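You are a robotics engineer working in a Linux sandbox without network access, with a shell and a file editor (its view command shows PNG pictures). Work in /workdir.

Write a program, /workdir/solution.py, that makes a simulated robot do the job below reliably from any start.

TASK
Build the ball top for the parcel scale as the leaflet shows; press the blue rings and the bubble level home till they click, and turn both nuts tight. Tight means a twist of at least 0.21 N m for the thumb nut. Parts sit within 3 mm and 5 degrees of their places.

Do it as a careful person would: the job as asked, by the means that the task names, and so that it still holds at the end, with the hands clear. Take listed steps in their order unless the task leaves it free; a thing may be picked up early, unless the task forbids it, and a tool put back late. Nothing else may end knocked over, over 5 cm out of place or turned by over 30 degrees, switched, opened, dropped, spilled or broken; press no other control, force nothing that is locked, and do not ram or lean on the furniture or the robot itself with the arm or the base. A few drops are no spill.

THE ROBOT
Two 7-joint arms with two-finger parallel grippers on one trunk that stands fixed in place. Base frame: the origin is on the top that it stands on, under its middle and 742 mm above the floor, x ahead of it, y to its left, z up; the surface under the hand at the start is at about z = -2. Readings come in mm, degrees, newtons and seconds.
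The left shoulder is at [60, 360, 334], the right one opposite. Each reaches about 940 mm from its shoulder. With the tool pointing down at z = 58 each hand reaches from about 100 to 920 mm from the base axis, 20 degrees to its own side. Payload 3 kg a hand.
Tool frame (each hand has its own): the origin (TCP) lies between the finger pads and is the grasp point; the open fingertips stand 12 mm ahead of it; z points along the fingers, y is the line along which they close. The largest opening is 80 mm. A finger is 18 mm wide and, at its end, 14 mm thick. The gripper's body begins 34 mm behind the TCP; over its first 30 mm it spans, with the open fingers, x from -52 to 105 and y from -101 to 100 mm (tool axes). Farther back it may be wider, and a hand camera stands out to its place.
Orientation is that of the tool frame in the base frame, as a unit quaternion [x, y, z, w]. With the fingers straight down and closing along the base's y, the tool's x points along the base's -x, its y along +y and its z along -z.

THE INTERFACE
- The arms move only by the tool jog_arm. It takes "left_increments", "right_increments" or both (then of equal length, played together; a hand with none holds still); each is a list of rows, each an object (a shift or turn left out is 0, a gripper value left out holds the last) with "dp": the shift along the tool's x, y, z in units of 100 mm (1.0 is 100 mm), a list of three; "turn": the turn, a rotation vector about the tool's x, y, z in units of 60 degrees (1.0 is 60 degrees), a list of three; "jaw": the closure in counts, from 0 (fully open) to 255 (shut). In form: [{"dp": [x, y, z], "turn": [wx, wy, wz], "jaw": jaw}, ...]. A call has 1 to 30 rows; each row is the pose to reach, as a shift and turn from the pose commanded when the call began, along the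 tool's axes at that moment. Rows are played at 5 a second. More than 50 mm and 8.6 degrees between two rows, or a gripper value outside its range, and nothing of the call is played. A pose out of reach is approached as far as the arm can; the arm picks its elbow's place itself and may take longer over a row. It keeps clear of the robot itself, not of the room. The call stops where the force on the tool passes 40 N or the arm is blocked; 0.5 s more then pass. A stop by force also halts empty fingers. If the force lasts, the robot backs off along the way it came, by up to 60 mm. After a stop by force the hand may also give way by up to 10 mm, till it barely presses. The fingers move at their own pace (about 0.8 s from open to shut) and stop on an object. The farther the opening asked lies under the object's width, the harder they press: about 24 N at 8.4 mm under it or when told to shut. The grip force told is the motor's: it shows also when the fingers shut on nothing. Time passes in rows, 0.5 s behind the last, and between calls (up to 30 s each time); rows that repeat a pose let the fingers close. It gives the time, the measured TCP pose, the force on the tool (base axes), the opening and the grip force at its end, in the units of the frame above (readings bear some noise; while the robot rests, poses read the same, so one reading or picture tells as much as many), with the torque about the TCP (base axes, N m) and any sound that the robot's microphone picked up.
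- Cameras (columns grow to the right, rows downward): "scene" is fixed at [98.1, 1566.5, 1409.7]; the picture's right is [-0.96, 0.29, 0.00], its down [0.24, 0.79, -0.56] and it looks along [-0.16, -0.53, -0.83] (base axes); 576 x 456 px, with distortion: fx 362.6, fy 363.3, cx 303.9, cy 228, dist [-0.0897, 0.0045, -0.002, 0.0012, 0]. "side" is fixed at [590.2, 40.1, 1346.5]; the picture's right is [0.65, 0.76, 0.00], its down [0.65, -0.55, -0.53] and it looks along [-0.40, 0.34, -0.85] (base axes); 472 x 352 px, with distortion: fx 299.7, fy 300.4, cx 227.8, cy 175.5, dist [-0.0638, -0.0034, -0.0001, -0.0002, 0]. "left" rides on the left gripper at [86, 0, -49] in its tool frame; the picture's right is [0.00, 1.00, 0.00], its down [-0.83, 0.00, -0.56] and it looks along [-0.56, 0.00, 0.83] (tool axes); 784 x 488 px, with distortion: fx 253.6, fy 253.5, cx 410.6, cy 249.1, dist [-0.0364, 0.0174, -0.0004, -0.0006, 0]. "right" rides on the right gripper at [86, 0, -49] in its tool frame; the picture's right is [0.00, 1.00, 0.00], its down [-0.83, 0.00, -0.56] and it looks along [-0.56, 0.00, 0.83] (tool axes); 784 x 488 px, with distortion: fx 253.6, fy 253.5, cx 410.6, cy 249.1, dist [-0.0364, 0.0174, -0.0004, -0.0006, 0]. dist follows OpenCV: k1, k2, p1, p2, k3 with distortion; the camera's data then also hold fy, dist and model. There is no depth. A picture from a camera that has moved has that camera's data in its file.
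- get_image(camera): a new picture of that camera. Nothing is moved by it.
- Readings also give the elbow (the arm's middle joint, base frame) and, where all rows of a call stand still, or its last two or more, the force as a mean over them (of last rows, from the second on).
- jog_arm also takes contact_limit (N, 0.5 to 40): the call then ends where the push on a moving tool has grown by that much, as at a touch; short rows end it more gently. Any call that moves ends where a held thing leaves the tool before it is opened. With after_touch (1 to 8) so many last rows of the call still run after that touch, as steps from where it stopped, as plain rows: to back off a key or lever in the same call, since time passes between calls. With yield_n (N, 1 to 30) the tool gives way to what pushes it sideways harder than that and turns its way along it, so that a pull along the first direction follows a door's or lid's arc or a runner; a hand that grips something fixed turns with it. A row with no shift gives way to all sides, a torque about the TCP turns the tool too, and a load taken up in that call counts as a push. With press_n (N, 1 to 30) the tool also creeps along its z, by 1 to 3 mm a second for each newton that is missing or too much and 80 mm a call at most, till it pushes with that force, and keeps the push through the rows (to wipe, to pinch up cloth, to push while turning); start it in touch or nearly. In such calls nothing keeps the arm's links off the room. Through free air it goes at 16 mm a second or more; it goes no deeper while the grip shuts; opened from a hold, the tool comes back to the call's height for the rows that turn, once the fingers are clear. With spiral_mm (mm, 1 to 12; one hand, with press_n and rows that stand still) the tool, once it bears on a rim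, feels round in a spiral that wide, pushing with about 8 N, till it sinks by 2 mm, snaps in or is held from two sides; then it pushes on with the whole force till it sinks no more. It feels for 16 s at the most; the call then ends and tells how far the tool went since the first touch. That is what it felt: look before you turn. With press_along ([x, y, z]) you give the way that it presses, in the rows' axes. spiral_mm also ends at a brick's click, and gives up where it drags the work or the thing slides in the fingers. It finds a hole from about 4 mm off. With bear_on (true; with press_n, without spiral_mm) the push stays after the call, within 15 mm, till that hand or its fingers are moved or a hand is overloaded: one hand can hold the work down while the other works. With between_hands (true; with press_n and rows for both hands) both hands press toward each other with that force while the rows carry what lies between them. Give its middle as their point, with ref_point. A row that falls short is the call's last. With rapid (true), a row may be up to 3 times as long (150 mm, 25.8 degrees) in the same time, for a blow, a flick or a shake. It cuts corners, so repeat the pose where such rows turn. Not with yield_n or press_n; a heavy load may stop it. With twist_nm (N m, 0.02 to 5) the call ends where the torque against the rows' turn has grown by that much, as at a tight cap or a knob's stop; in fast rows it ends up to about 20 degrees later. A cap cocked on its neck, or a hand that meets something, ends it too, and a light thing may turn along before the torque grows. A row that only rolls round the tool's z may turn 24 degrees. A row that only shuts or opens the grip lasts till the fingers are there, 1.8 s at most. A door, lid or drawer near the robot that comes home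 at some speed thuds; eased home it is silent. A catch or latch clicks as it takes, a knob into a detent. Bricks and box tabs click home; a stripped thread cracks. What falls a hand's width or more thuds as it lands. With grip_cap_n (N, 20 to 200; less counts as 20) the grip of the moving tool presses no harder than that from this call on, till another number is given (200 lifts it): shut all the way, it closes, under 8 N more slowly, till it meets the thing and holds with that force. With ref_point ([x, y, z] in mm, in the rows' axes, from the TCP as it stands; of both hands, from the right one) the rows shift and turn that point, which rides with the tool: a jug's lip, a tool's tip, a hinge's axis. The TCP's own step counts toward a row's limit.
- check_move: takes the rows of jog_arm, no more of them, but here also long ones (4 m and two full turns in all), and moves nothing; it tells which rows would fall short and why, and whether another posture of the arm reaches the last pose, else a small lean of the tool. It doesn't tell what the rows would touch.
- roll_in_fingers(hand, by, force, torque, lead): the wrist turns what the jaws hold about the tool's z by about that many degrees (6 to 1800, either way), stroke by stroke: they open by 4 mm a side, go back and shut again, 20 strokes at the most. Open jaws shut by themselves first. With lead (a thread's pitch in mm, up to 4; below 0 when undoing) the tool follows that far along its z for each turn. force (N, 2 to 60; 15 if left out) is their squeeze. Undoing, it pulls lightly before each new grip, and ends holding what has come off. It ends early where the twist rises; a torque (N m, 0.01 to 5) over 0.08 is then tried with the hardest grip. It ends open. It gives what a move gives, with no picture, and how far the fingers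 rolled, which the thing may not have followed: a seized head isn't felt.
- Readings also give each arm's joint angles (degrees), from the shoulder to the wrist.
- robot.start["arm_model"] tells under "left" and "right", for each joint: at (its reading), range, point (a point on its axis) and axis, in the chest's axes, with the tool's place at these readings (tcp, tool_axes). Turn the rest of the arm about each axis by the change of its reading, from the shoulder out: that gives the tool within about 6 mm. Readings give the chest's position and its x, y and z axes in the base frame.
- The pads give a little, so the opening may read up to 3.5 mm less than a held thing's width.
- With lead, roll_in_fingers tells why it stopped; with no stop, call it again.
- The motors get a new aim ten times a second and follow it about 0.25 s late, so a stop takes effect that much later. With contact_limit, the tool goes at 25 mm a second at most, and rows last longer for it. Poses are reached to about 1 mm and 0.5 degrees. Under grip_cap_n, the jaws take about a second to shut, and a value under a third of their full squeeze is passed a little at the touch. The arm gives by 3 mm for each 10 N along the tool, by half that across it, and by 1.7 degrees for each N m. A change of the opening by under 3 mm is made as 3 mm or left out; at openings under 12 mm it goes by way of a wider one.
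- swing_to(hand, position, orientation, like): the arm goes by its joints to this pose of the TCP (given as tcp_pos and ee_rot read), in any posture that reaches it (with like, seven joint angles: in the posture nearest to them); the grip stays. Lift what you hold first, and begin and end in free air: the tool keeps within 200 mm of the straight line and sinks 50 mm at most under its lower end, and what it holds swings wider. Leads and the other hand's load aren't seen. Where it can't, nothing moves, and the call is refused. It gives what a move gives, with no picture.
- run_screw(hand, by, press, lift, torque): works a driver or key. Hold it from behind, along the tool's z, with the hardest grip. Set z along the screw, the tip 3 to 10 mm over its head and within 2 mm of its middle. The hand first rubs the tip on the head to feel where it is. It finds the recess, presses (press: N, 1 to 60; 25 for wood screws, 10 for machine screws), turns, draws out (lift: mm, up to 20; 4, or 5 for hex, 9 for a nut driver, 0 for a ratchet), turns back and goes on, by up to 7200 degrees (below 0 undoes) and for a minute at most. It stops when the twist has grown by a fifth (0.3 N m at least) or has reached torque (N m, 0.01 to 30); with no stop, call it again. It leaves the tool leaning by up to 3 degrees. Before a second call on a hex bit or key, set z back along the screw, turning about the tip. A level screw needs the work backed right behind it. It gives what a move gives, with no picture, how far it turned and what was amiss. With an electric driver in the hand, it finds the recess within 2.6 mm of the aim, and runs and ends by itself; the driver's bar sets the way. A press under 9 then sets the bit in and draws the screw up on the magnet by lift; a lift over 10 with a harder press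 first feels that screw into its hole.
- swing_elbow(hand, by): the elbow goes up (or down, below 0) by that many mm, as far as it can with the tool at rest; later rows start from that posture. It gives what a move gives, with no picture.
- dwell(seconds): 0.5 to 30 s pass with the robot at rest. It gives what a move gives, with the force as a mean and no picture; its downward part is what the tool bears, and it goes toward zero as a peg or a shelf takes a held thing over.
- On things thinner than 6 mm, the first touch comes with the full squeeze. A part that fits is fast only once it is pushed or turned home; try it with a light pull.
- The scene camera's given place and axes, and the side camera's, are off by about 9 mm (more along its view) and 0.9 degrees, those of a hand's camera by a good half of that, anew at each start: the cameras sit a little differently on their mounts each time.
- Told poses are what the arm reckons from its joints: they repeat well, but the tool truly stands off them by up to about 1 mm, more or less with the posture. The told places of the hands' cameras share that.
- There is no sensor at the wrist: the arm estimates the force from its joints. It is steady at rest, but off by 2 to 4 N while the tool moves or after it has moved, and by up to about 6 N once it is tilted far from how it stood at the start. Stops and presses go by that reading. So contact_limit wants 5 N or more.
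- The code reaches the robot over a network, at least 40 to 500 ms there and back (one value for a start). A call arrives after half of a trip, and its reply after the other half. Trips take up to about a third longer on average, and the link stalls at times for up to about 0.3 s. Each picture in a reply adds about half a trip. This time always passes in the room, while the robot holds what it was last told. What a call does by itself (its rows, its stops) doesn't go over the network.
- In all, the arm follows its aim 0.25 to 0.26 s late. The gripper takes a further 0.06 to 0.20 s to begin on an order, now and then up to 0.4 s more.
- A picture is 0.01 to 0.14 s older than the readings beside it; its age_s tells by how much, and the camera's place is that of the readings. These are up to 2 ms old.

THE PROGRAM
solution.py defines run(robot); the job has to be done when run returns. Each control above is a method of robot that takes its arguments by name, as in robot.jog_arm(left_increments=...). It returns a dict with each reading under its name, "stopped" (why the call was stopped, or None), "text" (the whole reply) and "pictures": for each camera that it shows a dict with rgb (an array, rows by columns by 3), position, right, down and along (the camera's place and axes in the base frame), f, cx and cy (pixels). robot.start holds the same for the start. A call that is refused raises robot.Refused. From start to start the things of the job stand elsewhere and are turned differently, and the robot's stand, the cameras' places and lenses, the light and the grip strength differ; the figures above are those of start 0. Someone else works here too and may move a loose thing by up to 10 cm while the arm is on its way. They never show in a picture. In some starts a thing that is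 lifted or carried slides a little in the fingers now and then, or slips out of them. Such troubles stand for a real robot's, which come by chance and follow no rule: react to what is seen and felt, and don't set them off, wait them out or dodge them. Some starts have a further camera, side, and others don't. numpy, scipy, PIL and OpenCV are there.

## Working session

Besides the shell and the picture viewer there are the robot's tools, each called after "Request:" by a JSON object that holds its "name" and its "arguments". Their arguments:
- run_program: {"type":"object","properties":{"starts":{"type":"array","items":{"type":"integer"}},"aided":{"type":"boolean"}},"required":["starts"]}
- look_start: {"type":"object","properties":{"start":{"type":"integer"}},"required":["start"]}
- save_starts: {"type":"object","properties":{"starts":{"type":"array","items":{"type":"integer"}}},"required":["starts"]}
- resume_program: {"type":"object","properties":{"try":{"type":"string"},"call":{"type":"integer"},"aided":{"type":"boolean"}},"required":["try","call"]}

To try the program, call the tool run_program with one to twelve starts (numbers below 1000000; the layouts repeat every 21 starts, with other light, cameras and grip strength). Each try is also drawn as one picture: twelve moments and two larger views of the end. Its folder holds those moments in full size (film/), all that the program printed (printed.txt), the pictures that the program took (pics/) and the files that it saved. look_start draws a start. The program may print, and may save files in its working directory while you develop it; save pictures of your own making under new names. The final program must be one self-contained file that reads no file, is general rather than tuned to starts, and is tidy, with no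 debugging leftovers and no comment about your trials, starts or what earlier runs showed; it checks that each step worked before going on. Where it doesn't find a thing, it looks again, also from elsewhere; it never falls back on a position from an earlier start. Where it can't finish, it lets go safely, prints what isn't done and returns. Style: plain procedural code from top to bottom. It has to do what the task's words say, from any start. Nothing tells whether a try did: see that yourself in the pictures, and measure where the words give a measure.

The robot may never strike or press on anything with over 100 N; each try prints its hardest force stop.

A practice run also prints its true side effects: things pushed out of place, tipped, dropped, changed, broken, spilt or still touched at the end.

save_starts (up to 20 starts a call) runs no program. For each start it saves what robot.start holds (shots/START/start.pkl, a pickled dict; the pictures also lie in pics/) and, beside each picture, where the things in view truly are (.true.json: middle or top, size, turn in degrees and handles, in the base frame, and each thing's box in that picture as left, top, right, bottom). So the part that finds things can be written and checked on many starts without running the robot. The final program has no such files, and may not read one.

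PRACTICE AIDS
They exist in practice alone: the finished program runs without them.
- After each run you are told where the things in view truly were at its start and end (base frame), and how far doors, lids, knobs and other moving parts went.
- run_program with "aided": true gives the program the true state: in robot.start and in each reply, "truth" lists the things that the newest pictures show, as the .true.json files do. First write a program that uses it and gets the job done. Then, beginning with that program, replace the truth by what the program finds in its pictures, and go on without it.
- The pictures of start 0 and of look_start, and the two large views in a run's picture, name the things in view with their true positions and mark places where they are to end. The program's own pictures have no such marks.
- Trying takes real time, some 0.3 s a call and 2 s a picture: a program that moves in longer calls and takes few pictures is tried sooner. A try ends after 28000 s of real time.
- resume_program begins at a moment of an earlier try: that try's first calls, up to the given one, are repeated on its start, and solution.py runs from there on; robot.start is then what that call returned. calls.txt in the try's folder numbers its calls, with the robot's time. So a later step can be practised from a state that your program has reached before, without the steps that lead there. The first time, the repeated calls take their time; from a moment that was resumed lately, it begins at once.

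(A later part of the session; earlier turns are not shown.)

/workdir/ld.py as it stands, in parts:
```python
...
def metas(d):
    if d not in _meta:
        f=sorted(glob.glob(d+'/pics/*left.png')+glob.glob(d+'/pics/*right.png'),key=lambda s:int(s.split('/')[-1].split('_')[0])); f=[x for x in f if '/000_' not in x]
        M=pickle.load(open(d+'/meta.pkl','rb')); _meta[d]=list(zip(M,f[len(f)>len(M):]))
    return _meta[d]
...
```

```bash
cd /workdir && cat src/30_motion.py src/70_pick.py
```

```text
# ---------------------------------------------------------------- motion

def jaw_counts(opening):
    return int(np.clip(round(255 * (1 - opening / 80)), 0, 255))


def play(w, hand, rows, **options):
    """Plays rows, keeps track of the commanded pose and tells whether they all ran."""
    place, axes = w.aim[hand]
    w.reading = w.robot.jog_arm(**{hand + "_increments": rows}, **options)
    w.clicked |= any(sound in str(w.reading.get("heard")) for sound in ("snap", "click"))
    whole = not w.reading["stopped"] and "out of reach" not in w.reading["text"]
    shift = axes @ np.array(rows[-1].get("dp", (0, 0, 0))) * 100
    if whole and "press_n" not in options:
        w.aim[hand] = place + shift, axes @ turn(np.array(rows[-1].get("turn", (0, 0, 0))) * 60)
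    elif "on the row's line" in w.reading["text"] and "twist_nm" not in options:
        w.aim[hand] = place + unit(shift) * (unit(shift) @ (pose_of(w, hand)[0] - place)), axes
    else:
        w.aim[hand] = pose_of(w, hand)
    return whole


def move(w, hand, place, axes=None, speed=150.0, opening=None, **options):
    """Goes straight to a pose, at a speed in mm a second."""
    while True:
        start, start_axes = w.aim[hand]
        shift = start_axes.T @ (place - start)
        twist = np.zeros(3) if axes is None else turn_vector(start_axes.T @ axes)
        count = int(max(np.linalg.norm(shift) * 5 / speed, np.linalg.norm(twist) / 8)) + 1
        rows = [{"dp": (shift * k / count / 100).tolist(), "turn": (twist * k / count / 60).tolist()}
                for k in range(1, min(count, 30) + 1)]
        if opening is not None:
            rows[0]["jaw"] = jaw_counts(opening)
        whole = play(w, hand, rows, **options)
        if count <= 30 or not whole:
            return whole


def shift_by(w, hand, shift, **options):
    return move(w, hand, w.aim[hand][0] + shift, **options)


def steer(w, hand, place, axes, **options):
    """Like move, but makes up for how far the tool now stands off its commanded pose."""
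    (aimed, aimed_axes), (told, told_axes) = w.aim[hand], pose_of(w, hand)
    return move(w, hand, place + aimed - told, aimed_axes @ told_axes.T @ axes, **options)


def set_opening(w, hand, opening):
    play(w, hand, [{"jaw": jaw_counts(opening)}])
    return w.reading[hand + "_opening"]


def swing_leg(w, hand, joints, splits=3):
    """Swings straight to a posture, in shorter legs if the robot refuses; tells whether the tool got there."""
    origins, frames = link_frames(hand, joints)
    try:
        w.reading = w.robot.swing_to(hand=hand, position=origins[0, 6].tolist(), like=joints.tolist(),
                                     orientation=Rotation.from_matrix(frames[0, 6]).as_quat().tolist())
    except w.robot.Refused:
        halves = (joints_of(w, hand) + joints) / 2, joints
        return splits > 0 and all(swing_leg(w, hand, stop, splits - 1) for stop in halves)
    w.aim[hand] = pose_of(w, hand) if w.reading["stopped"] else (origins[0, 6], frames[0, 6])
    return not w.reading["stopped"]


def short_legs(w, hand, way, outline):
    """Cuts the legs of a way that pass near tall things into short ones, from which the arm can't stray far."""
    stops = []
    for start, end in zip([joints_of(w, hand), *way], way):
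        origins, frames = link_frames(hand, np.linspace(start, end, 20))
        points = origins[:, 6:] + outline @ frames[:, 6].transpose(0, 2, 1)
        near = (w.arm_map[1][cells(points)] > np.maximum(points[..., 2] - w.bench, 200)).any()
        stops.extend(np.linspace(start, end, 2 + near * int(np.abs(end - start).max() / 30))[1:])
    return stops


def swing(w, hand, goal):
    """Swings the arm, with whatever it holds, to a posture; tells whether it got there."""
    for attempt in range(4):
        outline = np.vstack([hand_outline(w.reading[hand + "_opening"]), w.load[hand]])
        way = find_way(w, hand, goal, outline, detour=attempt > 1)
        if way is None:
            break
        way = short_legs(w, hand, way, outline)
        for stop, joints in enumerate(way, 1):
            if not swing_leg(w, hand, joints):
                break
            if stop == len(way):
                return True
            planned, taken = link_frames(hand, [joints, joints_of(w, hand)])[0]
            if np.abs(planned - taken).max() > 60:
                break
        if w.reading["stopped"]:
            break
    w.dead_ends[hand].append(goal)
    return False


def park(w, hand):
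    posture = rest_posture(w, hand)
    return np.abs(joints_of(w, hand) - posture).max() < 15 or swing(w, hand, posture)


def look_at(w, hand, spot, height, yaw, slant=12.0):
    """Takes a picture of a spot on the bench from that height, facing about along yaw; None if out of reach."""
    options = [(yaw + a, s) for a in (0, 20, -20, 45, -45, 80, -80, 125, -125, 180) for s in (slant, 0, 22, 36)]
    axes = np.array([tool_axes(y, CAMERA_SLANT - 8 - s) for y, s in options])
    sight = np.array([turn([0, 0, y]) @ [np.tan(np.radians(s)), 0, -1] for y, s in options])
    places = np.array([spot[0], spot[1], w.bench]) - height * sight - axes @ CAMERA_IN_TOOL
    usable = np.flatnonzero(hand_room(w, places, axes, np.vstack([hand_outline(80), w.load[hand]])) >= 4)
    if not len(usable):
        return None
    index, joints = find_postures(w, hand, places[usable], axes[usable], seeds=6)
    cost = rate_postures(w, hand, joints)[1]
    cost += (np.abs(np.array(options) - [yaw, slant]) @ [1 / 30, 1 / 12])[usable[index]]
    for k in np.argsort(cost)[:min(4, np.isfinite(cost).sum())]:
        if swing(w, hand, joints[k]):
            return take_picture(w, hand)
    return None


# ---------------------------------------------------------------- picking up

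def make_hold(kind, hand, pose, tool):
    """How a part at that pose lies in a hand at that pose."""
    place, axes = tool
    return SimpleNamespace(kind=kind, hand=hand, offset=(pose[:3] - place) @ axes, axes=axes.T @ pose_axes(pose),
                           width=KINDS[kind].width)


def held_pose(hold, tool):
    along = (tool[1] @ hold.axes)[:, 0]
    return np.array([*(tool[0] + tool[1] @ hold.offset), heading(along), -np.degrees(np.arcsin(along[2]))])


def tool_for(hold, base, yaw):
    """The tool's pose that has the held part upright with its base at that place."""
    axes = turn([0, 0, yaw]) @ hold.axes.T
    return base - axes @ hold.offset, axes


def tip_depth(axes):
    """How far the fingers' lowest corner lies under the TCP."""
    return FINGERTIP * abs(axes[2, 2]) + 9 * abs(axes[2, 0])


def base_height(w, hold):
    return held_pose(hold, pose_of(w, hold.hand))[2] - w.bench


def part_outline(kind):
    """Points round a part, in its own frame."""
    middles, radius = np.arange(-100, 101, 10) if kind.endswith("bar") else [0], KINDS[kind].radius + 2
    return np.vstack([circle((x, 0, z), radius, 8)[:, 0] for x in middles for z in (0, KINDS[kind].height)])


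def note_load(w, hold):
    w.load[hold.hand] = hold.offset + part_outline(hold.kind) @ hold.axes.T


def release_height(hold):
    """How low the part's base is taken: to its seat, but a ball only till the fingertips are near the cup's rim."""
    place, axes = tool_for(hold, np.zeros(3), 0)
    return KINDS["ball"].entry + 1.8 - place[2] + tip_depth(axes) if hold.kind == "ball" else KINDS[hold.kind].seat


def plan_setting(w, hold, spot):
    """From which side to bring a held part to its spot, or None."""
    yaws = np.arange(0, 360, 180 if hold.kind == "bar" else 10)
    base = on_platter(w, spot, release_height(hold))
    places, axes = map(np.array, zip(*(tool_for(hold, base, w.platter[3] + yaw) for yaw in yaws)))
    off_middle = np.linalg.norm((places + axes @ CAMERA_IN_TOOL - w.platter[:3])[:, :2], axis=1)
    plan = best_pose(w, hold.hand, places, axes, (off_middle / 150) ** 2, KINDS[hold.kind].width + 9,
                     KINDS[hold.kind].entry + HOVER - release_height(hold), unwound=hold.kind == "nut")
    if plan:
        plan.yaw, plan.hold = yaws[plan.index], hold
    return plan


def plain_grasps(kind, pitch):
    """Grasps as rows of the TCP's x, y and z from the part's base, the hand's roll and its yaw.

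    A lying part is taken with the wrist toward its top.
    """
    yaws = [180 * (pitch < 0)] if kind in LYING else range(0, 360, 180 if KINDS[kind].length else 10)
    height = KINDS[kind].grip - FINGERTIP + tip_depth(tool_axes(0, pitch))
    return np.array([(slide, 0, height, 0, yaw) for slide in KINDS[kind].slides for yaw in yaws])


def roomiest_grasps(w, part, pitch, opening):
    """Varies each plain grasp bit by bit to gain room; gives the grasps, their tool poses and what the changes cost."""
    kind, plain = KINDS[part.kind], plain_grasps(part.kind, pitch)[:, None]
    most = np.array((4, opening / 2 - kind.radius - 3) + ((6, 12, 0) if kind.length else (3, 5, 8)))
    most[2] += kind.radius / 2 * (part.kind in STRAYS)
    limits = np.array([-most * [1, 1, 0, 1, 1], most])
    limits[int(pitch > 0), 0] += np.clip(pitch / 6, -5.5, 5.5)
    grasps, count = plain[:, 0], 500 // len(plain)
    for _ in range(10):
        changes = w.random.standard_cauchy((len(plain), count, 5)) / 3 * (w.random.random((len(plain), count, 5)) < 0.4)
        changes[:, 0] = 0
        changes = np.clip(grasps[:, None] - plain + changes * most, *limits)
        grasps = (plain + changes).reshape(-1, 5)
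        costs = (np.abs(plain[..., 0]) / 12 + np.abs(changes) @ [1, 0.25, 0.5, 0.4, 0.01]).ravel()
        frames = pose_axes(part.pose) @ turn(np.outer(grasps[:, 4], UP))
        places = part.pose[:3] + (frames @ grasps[:, :3, None])[..., 0]
        axes = frames @ turn(np.outer(grasps[:, 3], [1, 0, 0])) @ tool_axes(0, pitch)
        for between in np.arange(kind.radius + 8 if part.kind in STRAYS else 2 * kind.radius + 12, opening, 15):
            costs += 2 * intrusions(w, places, axes, hand_outline(between)[:FINGER_POINTS], 0)[0]
        best = (costs + cramp(w, places, axes, opening)).reshape(-1, count).argmin(1) + count * np.arange(len(plain))
        grasps = grasps[best]
    return grasps, places[best], axes[best], costs[best]


def plan_grasp(w, part, hand, pitch):
    """The best way for a hand to grasp a part with that pitch, or None; other openings may gain room."""
    radius, best, lowest = KINDS[part.kind].radius, None, COLLISION
    for opening, extra in ((2 * radius + 12, 0), (2 * radius + 6, 1.5), (80, 2)):
        if best and best.cost < extra + 2.5 or np.linalg.norm(part.pose[:3] - shoulder(hand)) > 1000:
            break
        grasps, places, axes, costs = roomiest_grasps(w, part, pitch, opening)
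        totals = costs + extra + cramp(w, places, axes, opening)
        costs, lowest = np.where(totals < lowest, costs + extra, np.inf), np.minimum(lowest, totals)
        plan = best_pose(w, hand, places, axes, costs, opening, LIFT, roundabout=True)
        if plan and (not best or plan.cost < best.cost):
            best, centred = plan, grasps[plan.index, :3] * [1, 0, 1]
            best.hold = make_hold(part.kind, hand, np.zeros(5), (centred, tool_axes(0, pitch)))
            best.dbg = grasps[plan.index].round().astype(int), 0, [hand_room(w, best.place[None], best.axes[None], o, b)[0] for o, b in zip(np.split(hand_outline(opening), [FINGER_POINTS]), (0, .3))], best.out.round()
    return best


def choose_grasp(w, part, spot):
    """The best grasp of either hand; it is direct if the part can go to its spot without being put down first."""
    note_obstacles(w, but=[part])
    best = None
    for hand in (w.main, OTHER[w.main]):
        for pitch in KINDS[part.kind].pitches:
            extra = abs(pitch) / 3 + 4 * (hand != w.main) + 26 * (part.kind in LYING and not pitch)
            plan = None if best and best.cost < extra + 0.5 else plan_grasp(w, part, hand, pitch)
            if plan:
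                setting = spot and abs(pitch) <= KINDS[part.kind].lean and plan_setting(w, plan.hold, spot)
                plan.part, plan.direct = part, bool(setting)
                plan.cost += extra + (max(setting.cost - 3, 0) if plan.direct else 10)
                best = plan if not best or plan.cost < best.cost else best
    note_obstacles(w)
    return best


def use_hand(w, hand):
    """Gets the other arm out of the way, and measures this hand's camera mount on the platter if that's still due."""
    park(w, OTHER[hand])
    if not w.mount[hand][3:].any():
        set_opening(w, hand, 80)
        bearing = heading(w.platter[:3] - shoulder(hand))
        views = [look_at(w, hand, w.platter, height, bearing + yaw, 22)
                 for height, yaw in ((330, 0), (240, -30), (240, 30))]
        views = list(filter(None, views))
        if views:
            measure_mount(views)
            fit_platter(w, views, w.platter, (0.5, 0.5, 0.5, 0.1, 0.001), calibrate=True)


def approach(w, plan):
    """Brings the open hand to the top of a plan's retreat; tells whether it got there."""
    use_hand(w, plan.hand)
    set_opening(w, plan.hand, plan.opening)
    return swing(w, plan.hand, plan.joints)


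def spot_again(w, part, view):
    """The pose of a part in a close picture, or None if it isn't about where it was.

    A grazing view can't tell how far off the part is, so that is left as it was. A second visit is less strict.
    """
    pose = part.pose
    if part.kind in STRAYS:
        return pose
    if KINDS[part.kind].length:
        pose, fit = likeliest_shift(part.kind, [view], pose, shift_grid(5, 5, 0), 3)
        pose, share = fit_part(part.kind, [view], pose, (3, 3, 1, 2, 0.01), (5, 3, 2))
        w.robot.note("   seen again", part.kind, round(share, 2), round(fit, 2), pose - part.pose)
        return pose if (fit > 0.12 if part.kind in LYING else share > 0.6) else None
    if part.kind in FLAT_RINGS and "ring" in w.dropped:
        part.kind = max(FLAT_RINGS, key=lambda kind: likeliest_shift(kind, [view], pose, shift_grid(7, 7, 0), 3)[1])
    score = part_score(part.kind, [view], make_chart(pose, 35, 1.25), pose[2])[22:35, 22:35].max()
    pose, fit = likeliest_shift(part.kind, [view], pose, shift_grid(7, 7, 0), 0.5 if part.kind == "ball" else 3)
    if part.kind != "ball":
        pose = fit_part(part.kind, [view], pose, (2, 2, 0.5, 0.01, 0.01), (2, 2))[0]
    w.robot.note("   seen again", part.kind, round(score, 2), round(fit, 2), pose[:3] - part.pose[:3])
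    sight = unit(pose[:3] - camera_pose(view)[0])
    grazing = sight[2] > -0.5
    if grazing:
        pose[:2] -= unit(sight[:2]) * (unit(sight[:2]) @ (pose - part.pose)[:2])
    least = (0.42 if part.kind == "ball" or grazing else 0.64) / (1 + 0.6 * misses(w, part))
    return pose if fit + score / 2 > least else None


def feel_down(w, hand, depth, speed=12.0, force=6):
    """Lowers the hand slowly; tells whether it went all the way without meeting that force."""
    return shift_by(w, hand, -depth * UP, speed=speed, contact_limit=force)


def grip(w, hand):
    play(w, hand, [{"jaw": 255}] * 2)
    return w.reading[hand + "_opening"]


def holding(w, hold):
    least, most = (8, 50) if hold.kind in STRAYS else (hold.width - 9, hold.width + 4)
    return least < w.reading[hold.hand + "_opening"] < most and "left the tool" not in w.reading["text"]


def let_go(w, hand, opening):
    play(w, hand, [{"jaw": jaw_counts(opening)}] * 3)
    w.load[hand] = np.zeros((0, 3))


def withdraw(w, plan):
    """Takes the hand out along its planned retreat."""
    corner = np.append(w.aim[plan.hand][0][:2], max(plan.place[2] + plan.lift, w.aim[plan.hand][0][2]))
    for place in (corner, plan.place + plan.out)[:1 + plan.out[:2].any()]:
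        move(w, plan.hand, place, speed=80 if plan.lift <= LIFT else 40)
        if "left the tool" in w.reading["text"]:
            move(w, plan.hand, place, speed=40)


def reach_in(w, grasp, place, axes):
    """Lowers the open hand round a part, by feel where it is among things; tells whether it got there."""
    hand, outline = grasp.hand, place + hand_outline(grasp.opening) @ axes.T
    if grasp.lift < LIFT:
        free = grasp.lift - 8
        move(w, hand, place + grasp.lift * UP, axes, speed=25, contact_limit=10)
    else:
        free = (np.maximum(w.hand_maps[2][cells(outline)], 27) + w.bench - outline[:, 2]).max()
        free = min(free + 5, LIFT - 10)
        move(w, hand, place + (free + 8) * UP, axes, speed=80)
    if not w.reading["stopped"] and steer(w, hand, place + free * UP, axes, speed=30):
        feel_down(w, hand, pose_of(w, hand)[0][2] - place[2], speed=16)
    if pose_of(w, hand)[0][2] < place[2] - 0.7:
        shift_by(w, hand, 1.2 * UP)
    return np.linalg.norm(pose_of(w, hand)[0] - place) < 4.5


def enter_gap(w, grasp):
    """Takes the hand down between tall things by feel, clear of the wall if it touches that; tells whether it did."""
    hand, top = grasp.hand, grasp.place + grasp.lift * UP
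    if not steer(w, hand, top, grasp.axes, speed=8, contact_limit=10):
        shift_by(w, hand, np.append(-1.5 * w.wall[0], 0))
    return np.linalg.norm(pose_of(w, hand)[0] - top) < 7 and feel_down(w, hand, grasp.lift - LIFT, speed=16, force=12)


def pick_up(w, part, grasp):
    """Looks at the part from close above, grasps it and lifts it; gives how it is held, or None."""
    hand, hold, place = grasp.hand, grasp.hold, grasp.place
    near = grasp.lift <= LIFT or enter_gap(w, grasp)
    pose = spot_again(w, part, take_picture(w, hand)) if near else None
    if pose is not None:
        swivel = turn([0, 0, pose[3] - part.pose[3]])
        place, axes, part.pose = pose[:3] + swivel @ (place - part.pose[:3]), swivel @ grasp.axes, pose
        backward = np.linspace(place, grasp.place, 6)
        near = reach_in(w, grasp, backward[guard_depth(backward, axes, grasp.opening).clip(-1).argmin()], axes)
    if pose is None or not near:
        w.dead_ends[hand].append(grasp.joints)
        withdraw(w, grasp)
        return None
    width, hold.kind = grip(w, hand), part.kind
    if part.kind in STRAYS:
        hold.width = width
    if part.kind in STANDING_CUPS:
        if width > KINDS["cup"].width + 4:
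            let_go(w, hand, grasp.opening)
            shift_by(w, hand, 2.5 * UP)
            width = grip(w, hand)
        hold.kind = min(STANDING_CUPS, key=lambda kind: abs(KINDS[kind].width - width))
    hold.offset += (place - pose_of(w, hand)[0]) @ axes * [1, 0, 1]
    if holding(w, hold):
        w.parts = [other for other in w.parts if other is not part]
        note_load(w, hold)
        note_obstacles(w)
    else:
        let_go(w, hand, grasp.opening)
    withdraw(w, grasp)
    return hold if len(w.load[hand]) and holding(w, hold) else None


def plain_hold(kind, hand, pitch=0, slide=0):
    return make_hold(kind, hand, np.zeros(5), (np.array([slide, 0, KINDS[kind].grip]), tool_axes(0, pitch)))


def plain_setting(w, kind, spot):
    """How either hand can best set a part of that kind on its spot, or None."""
    for pitch in (pitch for pitch in KINDS[kind].pitches if abs(pitch) <= KINDS[kind].lean):
        plans = list(filter(None, (plan_setting(w, plain_hold(kind, hand, pitch), spot) for hand in SIDE)))
        if plans:
            return min(plans, key=lambda plan: plan.cost + 3 * (plan.hand != w.main))
    return None


def put_down(w, hold, taker):
    """Sets a held part on a free patch of the bench within easy reach of the taker; tells whether it did."""
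    hand, spots = hold.hand, make_chart(w.platter, 400, 25).points.reshape(-1, 2)
    spots = spots[(spots @ w.wall[0] > w.front) & ~w.reserved[cells(spots)]]
    place, axes = tool_for(hold, np.zeros(3), 0)
    spots = np.c_[spots, np.full(len(spots), w.bench + max(1, 6 + tip_depth(axes) - place[2]))]
    tools = [tool_for(hold, spots, yaw) for yaw in range(0, 360, 30)]
    places, axes = np.vstack([tool[0] for tool in tools]), np.repeat([tool[1] for tool in tools], len(spots), 0)
    costs = 4.0 * (len(MARGINS) - hand_room(w, places + 2 * UP, axes, w.load[hand], below=0)) ** 2
    if hold.kind in LYING:
        costs += cramp(w, places, axes @ hold.axes @ tool_axes(0, 46), hold.width + 9).clip(max=12)
    costs += w.random.random(len(places)) + np.linalg.norm(places - w.aim[hand][0], axis=1) / 150
    costs += sum(((np.linalg.norm(places - shoulder(each), axis=1) - 540) / 130) ** 2 for each in (hand, taker))
    plan = best_pose(w, hand, places, axes, np.where(costs < 30, costs, np.inf), hold.width + 9, LIFT)
    if not plan or not swing(w, hand, plan.joints):
        return False
    move(w, hand, plan.place + 15 * UP, plan.axes, speed=80)
    feel_down(w, hand, plan.place[2] + 14 - tip_depth(plan.axes) - w.bench)
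    if not holding(w, hold):
        return False
    x, y, _, yaw, _ = held_pose(hold, pose_of(w, hand))
    w.parts.append(SimpleNamespace(kind=hold.kind, pose=np.array([x, y, w.bench, yaw, 0]), score=2))
    w.misses = [place for place in w.misses if np.linalg.norm(place[:2] - [x, y]) > 30]
    let_go(w, hand, hold.width + 9)
    withdraw(w, plan)
    note_obstacles(w)
    return True


def reckon_upright(w, hold):
    """Reckons a part that lay on its side as upright in the hand, so that the hand pitches over to put it down."""
    pose, pitch = LYING[hold.kind][0], np.degrees(np.arcsin(hold.axes[0, 2]))
    axes = tool_axes(0, np.clip(pitch - np.sign(pitch) * pose[4], -30, 46)).T
    hold.offset = hold.offset + hold.axes @ (pose[:3] - pose[0] * pose_axes(pose)[:, 2]) + pose[0] * axes[:, 2]
    hold.kind, hold.axes = hold.kind.split()[-1], axes
    note_load(w, hold)


def plan_hand_over(w, hold, kind):
    """Plans for one hand to hold its part out sideways and for the other to come at the part's top; or None."""
    giver, taker, sideways = hold.hand, OTHER[hold.hand], turn([-90 * SIDE[hold.hand], 0, 0]) @ TOOL_DOWN
    along, across, top = (sideways @ hold.axes).T
    middle = sideways @ hold.offset + KINDS[hold.kind].height / 2 * top
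    taken = plain_hold(kind, taker, slide=(along @ middle - 115) * (kind == "bar"))
    ways = [(-along, np.sign(across[2]) * across)] if kind == "bar" else [(across, -top), (-across, -top)]
    axes = np.array([np.c_[x, np.cross(z, x), z] @ taken.axes.T for x, z in ways])
    grasps = middle - axes @ (taken.offset + KINDS[kind].height / 2 * taken.axes[:, 2])
    places = np.array(list(product((260, 320, 380, 440), (-100, 0, 100), (200, 290, 380, 470))), float)
    sideways = np.repeat([sideways], len(places), 0)
    room = hand_room(w, places, sideways, np.vstack([w.load[giver], shift_grid(120, 80, 280, step=40)]))
    for place in places[np.argsort(np.abs(places - [440, 0, 0]) @ [3, 1, 1] / 100 - 5 * room)[:20]]:
        offer = best_pose(w, giver, place[None], sideways[:1], np.zeros(1), 80, 10)
        if offer:
            then = SimpleNamespace(**{**vars(w), "reading": {**w.reading, giver + "_joint angles": offer.joints}})
            plan = best_pose(then, taker, place + grasps - 100 * axes[:, :, 2], axes, np.zeros(len(axes)), 60, 10)
            if plan:
                plan.offer, plan.hold, plan.apart = offer.joints, taken, grasps[plan.index]
                return plan
    return None


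def hand_over(w, hold, kind):
    """Passes a fallen bar or an upturned part to the other hand, which takes it by its top; gives how it is held."""
    plan = plan_hand_over(w, hold, kind)
    if not plan or not swing(w, hold.hand, plan.offer):
        return hold
    taker, place = plan.hand, pose_of(w, hold.hand)[0] + plan.apart
    set_opening(w, taker, 60)
    if swing(w, taker, plan.joints):
        move(w, taker, place, speed=20, contact_limit=10)
        if np.linalg.norm(pose_of(w, taker)[0] - place) < 3 and grip(w, taker) and holding(w, plan.hold):
            hold = plan.hold
            note_load(w, hold)
        let_go(w, OTHER[hold.hand], 60)
        shift_by(w, OTHER[hold.hand], -100 * w.aim[OTHER[hold.hand]][1][:, 2], speed=80)
    park(w, OTHER[hold.hand])
    return hold
```

```bash
cd /workdir && cat src/80_place.py; cat sol_dev.py; cat ed.py; cat resume.txt
```

```text
# ---------------------------------------------------------------- setting in

def see_held(w, hold, view):
    """Measures anew how the part lies in the fingers, where it may have slid, and masks it in the picture.

    A ball's outline is too faint to tell its distance, so it is only looked for across the line of sight.
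    """
    expected, bar = held_pose(hold, view.tool), hold.kind == "bar"
    shifts = shift_grid(5, 0.5, 8) @ turn([0, 0, expected[3]]).T
    if hold.kind == "ball":
        shifts = shift_grid(0, 0, 5)[:, 2:] * unit(np.cross(view.tool[0] - camera_pose(view)[0], view.tool[1][:, 1]))
    pose, fit = likeliest_shift(hold.kind, [view], expected, shifts, 0.5 if hold.kind == "ball" else 3)
    if fit > 0.2:
        if hold.kind != "ball":
            pose = fit_part(hold.kind, [view], pose, (2, 1, 2, 0.01 + 0.3 * bar, 0.01 + bar), (3 + 3 * bar, 2))[0]
        vars(hold).update(vars(make_hold(hold.kind, hold.hand, pose, view.tool)))
        note_load(w, hold)
    w.robot.note("   held", hold.kind, round(fit, 2), (pose - expected)[:3] @ pose_axes(expected), (pose - expected)[3:])
    ahead = w.load[hold.hand][w.load[hold.hand][:, 0] < CAMERA_IN_TOOL[0] + 30]
    corners = project(view, view.tool[0] + ahead @ view.tool[1].T).clip(-2000, 3000)
    cv2.fillConvexPoly(view.clear, cv2.convexHull(np.rint(corners).astype(np.int32)), 0)


def track_platter(w, views):
    """Measures the platter's pose anew, also if someone has moved it; gives how far it has moved, or None."""
    pose, share = fit_platter(w, views, w.platter, (3, 3, 1, 2, 0.001))
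    w.robot.note("   platter", round(share, 2), pose[:4] - w.platter[:4])
    if share < (0.4 if np.abs(pose[:4] - w.platter[:4]).max() < 2 else 0.55):
        pose = spot_platter(w, views[0], 0.6, 3)
        if pose is None:
            return None
    moved = np.abs(pose[:4] - w.platter[:4]).max()
    w.platter, w.bench = pose, pose[2] - PLATTER_TOP
    if moved > 3:
        note_obstacles(w)
    return moved


def bring_over(w, hold, spot):
    """Carries a part to just above its spot and lines it up by eye; tells whether that worked."""
    hand, entry = hold.hand, KINDS[hold.kind].entry
    for _ in range(3):
        plan = plan_setting(w, hold, spot)
        if not plan or not swing(w, hand, plan.joints):
            return False
        for go, height in ((move, 18), (steer, 10), (steer, 4)):
            if height > 4:
                view = take_picture(w, hand)
                see_held(w, hold, view)
                moved = track_platter(w, [view])
                if moved is None:
                    return False
                if moved > 8:
                    break
            place, axes = tool_for(hold, on_platter(w, spot, entry + height), w.platter[3] + plan.yaw)
            if not go(w, hand, place, axes, speed=3 * height + 10) or not holding(w, hold):
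                return False
        else:
            w.robot.note("   off", (held_pose(hold, pose_of(w, hand))[:3] - on_platter(w, spot, entry)) @ pose_axes(held_pose(hold, pose_of(w, hand))))
            return True
    return False


def push_till_click(w, hand, lowest):
    """Pushes down from a touch, harder step by step, till it clicks or the hand has slid down to the lowest height."""
    for _ in range(10):
        if w.clicked or pose_of(w, hand)[0][2] < lowest or not shift_by(w, hand, -1.9 * UP, speed=5):
            break


def lower(w, hold, lowest):
    """Lowers a held part, on past passing touches, till its base is that low or it rests; gives how low it got."""
    for _ in range(4):
        before = base_height(w, hold)
        if before < lowest + 1 or feel_down(w, hold.hand, before - lowest) or base_height(w, hold) > before - 1.5:
            break
    w.robot.note("   base", round(base_height(w, hold), 1))
    return base_height(w, hold)


def insert(w, hold):
    """Lowers a lined-up part into its place, feeling for the way in where it catches; tells whether it went in."""
    lowest = release_height(hold)
    inside = lowest + (8 if hold.kind in ("cup", "nut") else 4)
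    for reach in (3, 4, 3, None):
        if lower(w, hold, lowest) < inside or w.clicked:
            return holding(w, hold)
        if not reach or hold.kind == "ball" or not holding(w, hold):
            break
        play(w, hold.hand, [{}] * 8, press_n=4, spiral_mm=reach, press_along=(-hold.axes[:, 2]).tolist())
        if base_height(w, hold) < inside + 1.4 * (hold.kind == "nut"):
            return holding(w, hold)
    return False


def press_home(w, hand, kind, spot):
    """Presses on a ring or the level with the fingertips, unless it sits too high; tells whether it clicked."""
    axes = tool_axes(heading(-w.aim[hand][1][:, 0]))
    top = on_platter(w, spot, KINDS[kind].seat + KINDS[kind].height + FINGERTIP)
    move(w, hand, top + 16 * UP, axes, speed=60)
    set_opening(w, hand, 25 if kind == "ring" else 0)
    steer(w, hand, top + 8 * UP, axes, speed=30)
    feel_down(w, hand, 12, speed=5)
    if pose_of(w, hand)[0][2] < top[2] + 4.5:
        push_till_click(w, hand, top[2] - 3)
    w.robot.note("   fingertips", w.clicked, pose_of(w, hand)[0] - top)
    move(w, hand, top + HOVER * UP, axes, speed=100)
    return w.clicked


def roll_room(w, hand):
    """How far the tool can roll about its axis from here, backward and forward."""
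    (place, axes), room = w.aim[hand], []
    for way in (-1, 1):
        joints, angle = joints_of(w, hand), 0
        while angle < 360:
            rolled = axes @ turn([0, 0, way * (angle + 10)])
            joints, reached = solve_joints(hand, joints, place, rolled, 4)
            spare = np.minimum(joints - JOINT_RANGE[0], JOINT_RANGE[1] - joints)[0]
            if (not reached or (spare < [3, 3, 3, 2, 3, 3, 20]).any()
                    or arm_gap(w, hand, joints, joints_of(w, OTHER[hand]), JOG_MARGIN) < 7
                    or hand_room(w, place[None], rolled[None], hand_outline(NUT_OPENING)[FINGER_POINTS:]) < 2):
                break
            angle += 10
        room.append(angle)
    return room


def roll(w, hand, angle, step=22.0, sink=0.0, **options):
    """Rolls the tool about its axis, clockwise from above, by a step a row."""
    count = min(int(abs(angle) / step) + 1, 30)
    return play(w, hand, [{"dp": [0, 0, sink * k / count / 100], "turn": [0, 0, angle * k / count / 60]}
                          for k in range(1, count + 1)], **options)


def start_thread(w, hold, angle):
    """Turns a nut about its own axis, however it lies in the fingers, with a light push."""
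    turns = np.linspace(0, -angle * hold.axes[:, 2], int(angle / 8) + 2)[1:]
    shifts = [hold.offset - turn(vector) @ hold.offset - hold.axes[:, 2] for vector in turns]
    play(w, hold.hand, [{"dp": (shift / 100).tolist(), "turn": (vector / 60).tolist()}
                        for shift, vector in zip(shifts, turns)], twist_nm=0.4)


def stroke(w, hand, angle, step, limit):
    """Turns the gripped nut and lets go; tells whether it resisted with the limit or let the fingers slip."""
    roll(w, hand, angle, step, twist_nm=limit)
    resisted, loaded = "torque grew" in w.reading["text"], w.reading[hand + "_moment"][2]
    set_opening(w, hand, NUT_OPENING)
    w.robot.note("   stroke", angle, resisted, round(loaded - w.reading[hand + "_moment"][2], 2))
    return resisted or abs(loaded - w.reading[hand + "_moment"][2]) > 1.2 * TIGHT


def tighten(w, hold):
    """Runs a nut down its stud stroke by stroke till it is tight; tells whether it is."""
    hand, nut = hold.hand, KINDS["nut"]
    home = np.append(held_pose(hold, pose_of(w, hand))[:2], w.bench + nut.seat + nut.grip)
    turned = min(roll_room(w, hand)[1], 160)
    start_thread(w, hold, turned)
    set_opening(w, hand, NUT_OPENING)
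    while turned < 11 * 360:
        move(w, hand, home + max(5 - turned / 360, -0.5) * UP, tool_axes(heading(-w.aim[hand][1][:, 0])))
        roll(w, hand, -(roll_room(w, hand)[0] // 30 * 30 or 20))
        angle = max(roll_room(w, hand)[1], 20)
        if grip(w, hand) < nut.width - 4:
            break
        if stroke(w, hand, angle, 22, 1.4 * TIGHT) and turned > 3.5 * 360:
            roll(w, hand, -min(roll_room(w, hand)[0], 60))
            grip(w, hand)
            if stroke(w, hand, 30, 3, 1.7 * TIGHT):
                return True
        turned += angle
    return False


def bulge(view, pose):
    """By how much the middle of a ball's place outshines what is round it; the flat floor of an empty cup doesn't."""
    chart = make_chart(pose, 10, 0.5)
    grey, distance = flatten(view, chart, pose[2] + GLINT_HEIGHT)[0].mean(2), np.hypot(*(chart.points - pose[:2]).T)
    return grey[distance < 6].max() / (np.percentile(grey[(distance > 7.5) & (distance < 9)], 90) + 1) - 1


def in_place(w, kind, spot, views):
    """Whether the pictures show a part of that kind on its spot."""
    pose = seat_pose(w, kind, spot)
    if not views:
        return False
    if kind == "ball":
        score = np.median([bulge(view, pose) for view in views])
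    elif kind == "bar":
        score = likeliest_shift(kind, views, pose, shift_grid(2, 2, 0), 3)[1]
    else:
        score = max(part_score(kind, views, make_chart(pose, 30, 1.25), pose[2] + rise)[20:29, 20:29].max()
                    for rise in ((0, 4, 8) if kind == "nut" else (0,)))
    w.robot.note("   check", kind, spot, round(score, 2))
    return score > 0.42


def make_fast(w, kind, spot):
    """Presses home or tightens a part that already lies on its spot; tells whether it is fast."""
    if kind != "nut" and (kind not in CLICKING or w.clicked):
        return True
    plan = plain_setting(w, kind, spot)
    if not plan or not approach(w, plan):
        return False
    track_platter(w, [take_picture(w, plan.hand)])
    if kind in CLICKING:
        return press_home(w, plan.hand, kind, spot)
    move(w, plan.hand, plan.place + 7 * UP, speed=16, contact_limit=8)
    grip(w, plan.hand)
    tight = holding(w, plan.hold) and tighten(w, plan.hold)
    let_go(w, plan.hand, NUT_OPENING)
    withdraw(w, plan)
    return tight


def set_in(w, hold, spot):
    """Puts a held part in its place, makes it fast and lets go; tells whether that felt and looks right."""
    hand, kind, w.clicked = hold.hand, KINDS[hold.kind], False
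    if not bring_over(w, hold, spot):
        return False
    done = insert(w, hold)
    if done:
        w.robot.note("   in", (held_pose(hold, pose_of(w, hand))[:3] - on_platter(w, spot, 0)) @ pose_axes(held_pose(hold, pose_of(w, hand))))
        if hold.kind in CLICKING:
            push_till_click(w, hand, pose_of(w, hand)[0][2] - base_height(w, hold) + kind.seat - 0.7)
        if hold.kind == "nut":
            done = tighten(w, hold)
        let_go(w, hand, kind.width + 9)
    shift_by(w, hand, (kind.entry + HOVER - base_height(w, hold)) * UP, speed=100 if done else 50)
    if not done:
        return False
    view = take_picture(w, hand)
    track_platter(w, [view])
    return make_fast(w, hold.kind, spot) if hold.kind in CLICKING else in_place(w, hold.kind, spot, [view])
import sys,os; sys.path.insert(0,'/workdir')
import main
from log import Log,restore
def run(robot):
    robot=Log(robot)
    if robot.start['time']>5:
        f=min((l.split() for l in open('/workdir/resume.txt')),key=lambda l:abs(float(l[0])-robot.start['time']))[1]; robot.n=int(f.split('state')[-1][:-2])+(robot.start is not robot._r.start)
        main.told_bracket=lambda w,h:None; main.take_stock=lambda w:(restore(w,f),main.note_obstacles(w))
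        mr=main.make_room; main.make_room=lambda w:w.built or mr(w)
        if os.path.exists('/workdir/exp.py'):
            import exp; main.build=exp.build
    elif 'truth' in robot.start:
        import inject; inject.install()
    main.run(robot)
def sub(f,a,b):
    import glob
    f=glob.glob('src/'+f+'*')[0] if f[0].isdigit() else f
    s=open(f).read(); assert s.count(a)==1,(f,s.count(a),a); open(f,'w').write(s.replace(a,b))
def fun(f,name,text):
    "replace a whole function"
    import glob,re
    f=glob.glob('src/'+f+'*')[0]; s=open(f).read(); m=re.search(r'^def '+name+r'\(.*?(?=^\n\n\S|\Z)',s,re.S|re.M); assert m,name
    open(f,'w').write(s[:m.start()]+text.lstrip('\n')+s[m.end():] if text else s[:m.start()-2]+s[m.end():])
89 /workdir/runs/040_start22/state73.z
344 /workdir/runs/045_start22/state219.z
```

```bash
cd /workdir && ls runs | tail -12; cat aq.sh; cat t91.py; grep -n "RAKE" runs/059_start148/printed.txt | head -3; sh aq.sh 059_start148 392 408 230
```

```text
053_start145
053_start146
053_start148
053_start149
053_start150
059_start1010
059_start1072
059_start1093
059_start148
059_start149
059_start8
060_start148
#!/bin/sh
# aq.sh run from to: log with joints
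sed -n "/^$2 /,/^$3 /p" runs/$1/log.txt | grep -v "^saved" | sed -e 's/np.[a-z]*64//g' -e 's/ Mz [^ ]*//' -e 's/ [0-9]*s\/[0-9]* / /' -e 's/  */ /g' -e 's/stopped in row \([0-9]*\) ([a-z]* hand):/STOP\1/' -e 's/F changed by as much.*/touch/' -e 's/(the readings are.*//' -e 's/jog_a //' -e 's/\[ /[/g' -e 's/ \]/]/g'| cut -c1-${4:-200}
from ld import *
d='runs/'+sys.argv[1]; x,y,h=map(float,sys.argv[2].split(',')); ims=[]
ns=[m['n'] for m,_ in metas(d)]
for n in sys.argv[3:]:
    a,b=(n.split('-')*2)[:2]
    for i,k in enumerate(ns):
        if int(a)<=k<=int(b):
            w,v=pic(d,i,state(d,max(k-1,80))); P=np.array([x,y,w.bench+10]); c=project(v,P[None])[0]; r=int(h*253/np.linalg.norm(camera_pose(v)[0]-P))
            im=cv2.resize(cv2.getRectSubPix(np.ascontiguousarray(np.clip(v.rgb,0,255).astype(np.uint8)),(2*r,2*r),tuple(map(float,c))),(240,240),interpolation=cv2.INTER_CUBIC)
            cv2.putText(im,f'{k} p{i}',(2,14),0,.5,(255,0,0),1); ims.append(im)
show(ims,min(6,len(ims)),sys.argv[0] and __import__('os').environ.get('O','a'))
392 l [516.4 632.2 46.2] F [-2 0 0] op 32.1 q [-77 40 34 140 -26 -15 -32] 
393 l [516.9 631.9 37.9] F [-2 1 0] op 32.1 q [-74 41 31 140 -25 -17 -32] 
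394 l conta=6 [517. 632.2 16.6] F [-2 2 2] op 32.1 q [-72 44 28 138 -25 -19 -34] 
395 l [517. 632.2 16.7] F [-1 2 2] op 19.9 q [-72 44 28 138 -25 -19 -33] 
396 l [516.5 632.5 96.6] F [-2 0 -1] op 19.9 q [-86 34 43 143 -28 -10 -28] 
RAKE (array([133.4, 601.1, 20.7]), array([7.8, -89.7, 0.]), (13.826098915175292), array([0., 0., 80.]))
397 swing l [414.1 717.4 129.2] F [1 2 -3] op 19.9 q [-85 14 36 143 -11 16 -60] dq 2
398 swing l [320.2 734.3 211.] F [2 1 -2] op 19.9 q [-87 -5 32 144 0 42 -87] dq 0
399 swing l [269.7 682.4 305.6] F [1 2 -3] op 19.9 q [-83 -24 23 144 13 67 -116] dq 5
400 swing l [200.7 666.7 198.4] F [-1 1 -2] op 19.9 q [-82 -14 13 153 13 60 -145] dq 1
401 swing l [133.7 601.9 100.4] F [3 4 1] op 19.9 q [-84 -2 5 161 12 53 -173] dq 7
402 l conta=10 [133.4 601.4 100.7] F [3 4 0] op 20.1 q [-83 -2 5 161 12 53 -173] 
403 l conta=10 [133.5 599.6 21.1] F [1 1 0] op 20.5 q [-77 16 1 158 14 39 -176] 
404 l conta=10 [141.2 514.3 20.3] F [5 6 -1] op 21.0 q [-76 11 8 172 27 30 -180] 
405 l [133.7 600.7 20.8] F [2 -1 -1] op 20.2 q [-77 16 1 159 16 38 -177] 
406 l [134.1 601.3 100.3] F [3 1 -3] op 20.1 q [-77 -2 -1 162 12 52 -173] 
407 swing l [160.6 723.1 103.6] F [-1 0 -2] op 19.9 q [-81 12 1 140 16 58 -164] dq 1
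408 swing l [181.9 835. 97.1] F [-1 -2 -1] op 19.9 q [-84 26 2 119 21 64 -156] dq 0
```

```bash
cd /workdir && cat ld.py | head -60; python - <<'E'
from ld import *
d='runs/059_start148'
print([m['n'] for m,_ in metas(d)][-120:])
E
python tr.py 2>/dev/null | head; cat tr.py; ls runs/060_start148 runs/060_start148/film; cat runs/060_start148/printed.txt | head -30
```

```text
"""dev: load a run's views"""
import pickle,glob,cv2,numpy as np,time,sys
from main import *
from tr import truth
import main
_s=pickle.load(open('/workdir/shots/0/start.pkl','rb')); _b={h:told_bracket(SimpleNamespace(reading=_s),h) for h in SIDE}; _tb=main.told_bracket
main.told_bracket=lambda w,h: _tb(w,h) if h in (w.reading.get('pictures') or {}) else _b[h]
np.set_printoptions(precision=2,suppress=True,linewidth=170)
def load(d,count=None):
    meta=pickle.load(open(d+'/meta.pkl','rb'))[:count]
    f=sorted(glob.glob(d+'/pics/*left.png')+glob.glob(d+'/pics/*right.png'),key=lambda s:int(s.split('/')[-1].split('_')[0])); f=[x for x in f if '/000_' not in x]
    w=new_world(SimpleNamespace(start=meta[0]['reading'])); views=[]
    for m,x in zip(meta,f):
        w.reading=m['reading']; h=m['hand']
        v=make_view(w,h,dict(m['pic'],rgb=cv2.imread(x)[:,:,::-1])); v.meta=m; v.file=x; views.append(v)
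    return w,views
def show(ims,cols=1,name='a',sc=1):
    ims=[np.clip(i,0,255).astype(np.uint8) for i in ims]; ims=[np.dstack([i]*3) if i.ndim==2 else i for i in ims]
    ims+=[ims[0]*0]*(-len(ims)%cols)
    im=np.vstack([np.hstack(ims[i:i+cols]) for i in range(0,len(ims),cols)])[:,:,::-1]
    cv2.imwrite(f'v/{name}.png',cv2.resize(im,None,fx=sc,fy=sc,interpolation=cv2.INTER_AREA if sc<1 else cv2.INTER_CUBIC))
def ready(d):
    w,V=load(d)
    for v in V:
        w.platter=spot_platter(w,v)
        if w.platter is not None: break
    w.platter=fit_platter(w,V,w.platter,(20,20,20,20,.001),calibrate=True)[0]; w.bench=w.platter[2]-30
    return w,V
def hcol(H): return cv2.applyColorMap(np.clip(np.sqrt(np.maximum(H,0))*13,0,255).astype(np.uint8),cv2.COLORMAP_TURBO)[...,::-1]*(H>0)[...,None]
def roomim(w,H=None,step=2,u=(-300,520),v=750):
    H=w.room if H is None else H
    U,Vv=np.meshgrid(np.arange(u[1],u[0],-step),np.arange(v,-v,-step),indexing='ij')
    P=w.platter[:2]+np.stack([U,Vv],-1)@turn([0,0,w.ahead])[:2,:2].T
    im=hcol(H)
    if 0:
        L=np.zeros(MAP_SHAPE,bool); L[cells(w.dbg[1])]=1; im[L&(H<=0)]=70
    return np.ascontiguousarray(im[cells(P)])
def world(d,fresh=False):
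    "the state after the survey, cached"
    import os
    w,V=load(d,34); n=[i for i,v in enumerate(V) if camera_pose(v)[0][2]<300]; V=V[:n[0]] if n else V; w.reading=V[-1].meta["reading"]
    hi=[v for v in V if camera_pose(v)[0][2]>450]; low=[v for v in V if camera_pose(v)[0][2]<=450]; f=d+'/world.pkl'
    if os.path.exists(f) and not fresh:
        s=pickle.load(open(f,'rb')); w.mount['left'][:]=s.pop('m'); w.__dict__.update(s)
        for v in V: mask_robot(v); v.clear=clear_sight(w,v,w.tall,50)
    else:
        measure_mount(V[:1])
        for v in V:
            w.platter=spot_platter(w,v)
            if w.platter is not None: break
        w.ahead=(w.platter[3]+60)%90-60; w.main='left'
        w.platter=fit_platter(w,hi,w.platter,(20,20,20,20,.001),calibrate=True)[0]; print(d,'high',w.platter,w.mount['left'])
        measure_room(w,V); print('    all',w.platter,w.mount['left'],'tall',w.tall.max())
        pickle.dump(dict(m=w.mount['left'],**{k:getattr(w,k) for k in 'platter ahead main bench room tall wall'.split()}),open(f,'wb'))
    return w,low,hi
def state(d,n=None):
    import zlib
    ns=sorted(int(f.split('state')[-1][:-2]) for f in glob.glob(d+'/state*.z')); k=max(x for x in ns if n is None or x<=n)
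    s=pickle.loads(zlib.decompress(open(f'{d}/state{k}.z','rb').read())); w=new_world(SimpleNamespace(start=s['reading'],note=lambda *a:None)); w.__dict__.update(s); return w
_meta={}
[191, 196, 207, 209, 215, 218, 225, 227, 233, 238, 246, 248, 254, 257, 264, 266, 272, 275, 284, 286, 296, 301, 303, 305, 308, 315, 317, 330, 339, 348, 350, 362, 365, 375, 377, 387, 391, 416, 418, 420, 422, 424, 428, 450, 452, 454, 456, 458, 462, 484, 486, 488, 490, 492, 496, 518, 520, 522, 524, 526, 530, 552, 554, 556, 558, 560, 564, 586, 588, 590, 592, 594, 598, 620, 622, 624, 626, 628, 632, 654, 656, 658, 660, 662, 666, 688, 690, 692, 694, 696, 700, 721, 723, 725, 727, 729, 733, 755, 757, 759, 761, 763, 767, 789, 791, 793, 795, 797, 801, 823, 825, 827, 829, 831, 835, 857, 859, 861, 863, 865]
0 {'ball top platter': 1, 'ball cup': 5, 'steel ball': 5, 'stop bar': 1, 'retaining ring': 4} []
1 {'ball top platter': 1, 'ball cup': 5, 'steel ball': 5, 'stop bar': 1, 'retaining ring': 4} []
2 {'ball top platter': 1, 'ball cup': 5, 'steel ball': 5, 'stop bar': 1, 'retaining ring': 4} []
3 {'ball top platter': 1, 'ball cup': 5, 'steel ball': 5, 'stop bar': 1, 'retaining ring': 4} []
4 {'ball top platter': 1, 'ball cup': 5, 'steel ball': 4, 'stop bar': 1, 'retaining ring': 5} []
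5 {'ball top platter': 1, 'ball cup': 5, 'steel ball': 5, 'stop bar': 1, 'retaining ring': 4} []
6 {'ball top platter': 1, 'ball cup': 5, 'steel ball': 5, 'stop bar': 1, 'retaining ring': 4} []
7 {'ball top platter': 1, 'ball cup': 5, 'steel ball': 5, 'stop bar': 1, 'retaining ring': 4} []
8 {'ball top platter': 1, 'ball cup': 5, 'steel ball': 5, 'stop bar': 1, 'retaining ring': 4} []
9 {'ball top platter': 1, 'ball cup': 5, 'steel ball': 5, 'stop bar': 1, 'retaining ring': 4} []
import json, glob
def truth(i):
    out={}
    for f in glob.glob(f'shots/{i}/pics/*.true.json'):
        for x in json.load(open(f))['things']:
            out[(x['name'],tuple(x['centre']))]=x
    return list(out.values())
if __name__=='__main__':
    from collections import Counter
    for i in range(23):
        t=truth(i)
        print(i, dict(Counter(x['name'] for x in t)), [(x['name'],x['tilt'],x['size']) for x in t if x['tilt'] and x['name']!='steel ball'])
    print(set((x['name'],tuple(x['size'])) for i in range(23) for x in truth(i)))
    print(set(k for i in range(23) for x in truth(i) for k in x))
runs/060_start148:
calls.txt
film
film.png
pics
printed.txt
solution.py

runs/060_start148/film:
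00_0s.png
01_25s.png
02_53s.png
03_91s.png
04_150s.png
05_188s.png
06_240s.png
07_309s.png
08_382s.png
09_523s.png
10_645s.png
11_717s.png
[('stop bar', [158.0, 417.0, 24.0], 99.0, 9, [-7.0, 54.0]), ('retaining ring', [155.0, 360.0, -3.0], 115.0, 0, [-9.0, 3.0])]
[('stop bar', [158.0, 417.0, 24.0], 99.0, 9, [-7.0, 54.0]), ('retaining ring', [155.0, 360.0, -3.0], 115.0, 0, [-9.0, 3.0])]
[('stop bar', [158.0, 417.0, 24.0], 99.0, 9, [-7.0, 54.0]), ('retaining ring', [155.0, 360.0, -3.0], 115.0, 0, [-9.0, 3.0])]
```

```bash
cd /workdir && ls runs/060_start148/pics | tail; python - <<'E'
import cv2,glob,numpy as np
fs=sorted(glob.glob('runs/060_start148/pics/*.png'))[-6:]
print(fs)
for f in fs: print(f,cv2.imread(f).shape)
E
```

```text
453_left.json
453_left.png
454_scene.json
454_scene.png
455_right.json
455_right.png
['runs/060_start148/pics/453_left.png', 'runs/060_start148/pics/454_scene.png', 'runs/060_start148/pics/455_right.png']
runs/060_start148/pics/453_left.png (488, 784, 3)
runs/060_start148/pics/454_scene.png (456, 576, 3)
runs/060_start148/pics/455_right.png (488, 784, 3)
```

View /workdir/runs/060_start148/pics/453_left.png

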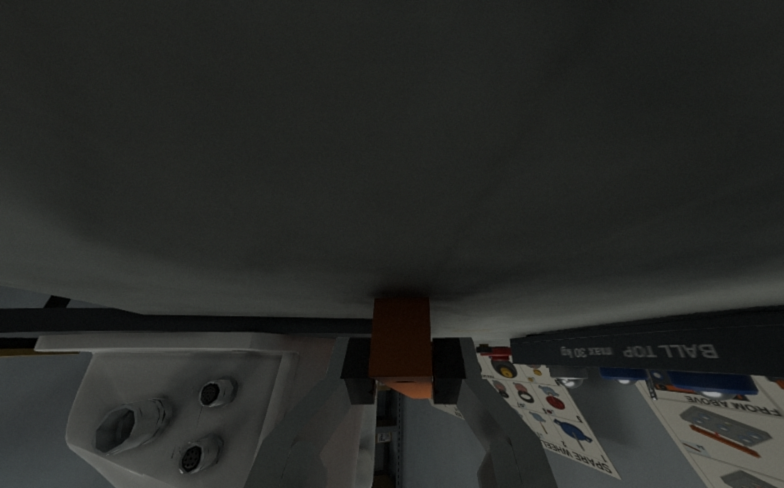

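```bash
cd /workdir && python t91.py 059_start148 140,370,130 416 418 420 422 424 && python - <<'E'
import cv2
a=cv2.imread('/workdir/v/a.png'); cv2.imwrite('/workdir/v/a.png',cv2.resize(a,None,fx=1.3,fy=1.3,interpolation=cv2.INTER_CUBIC))
E
```

```text
(no output)
```

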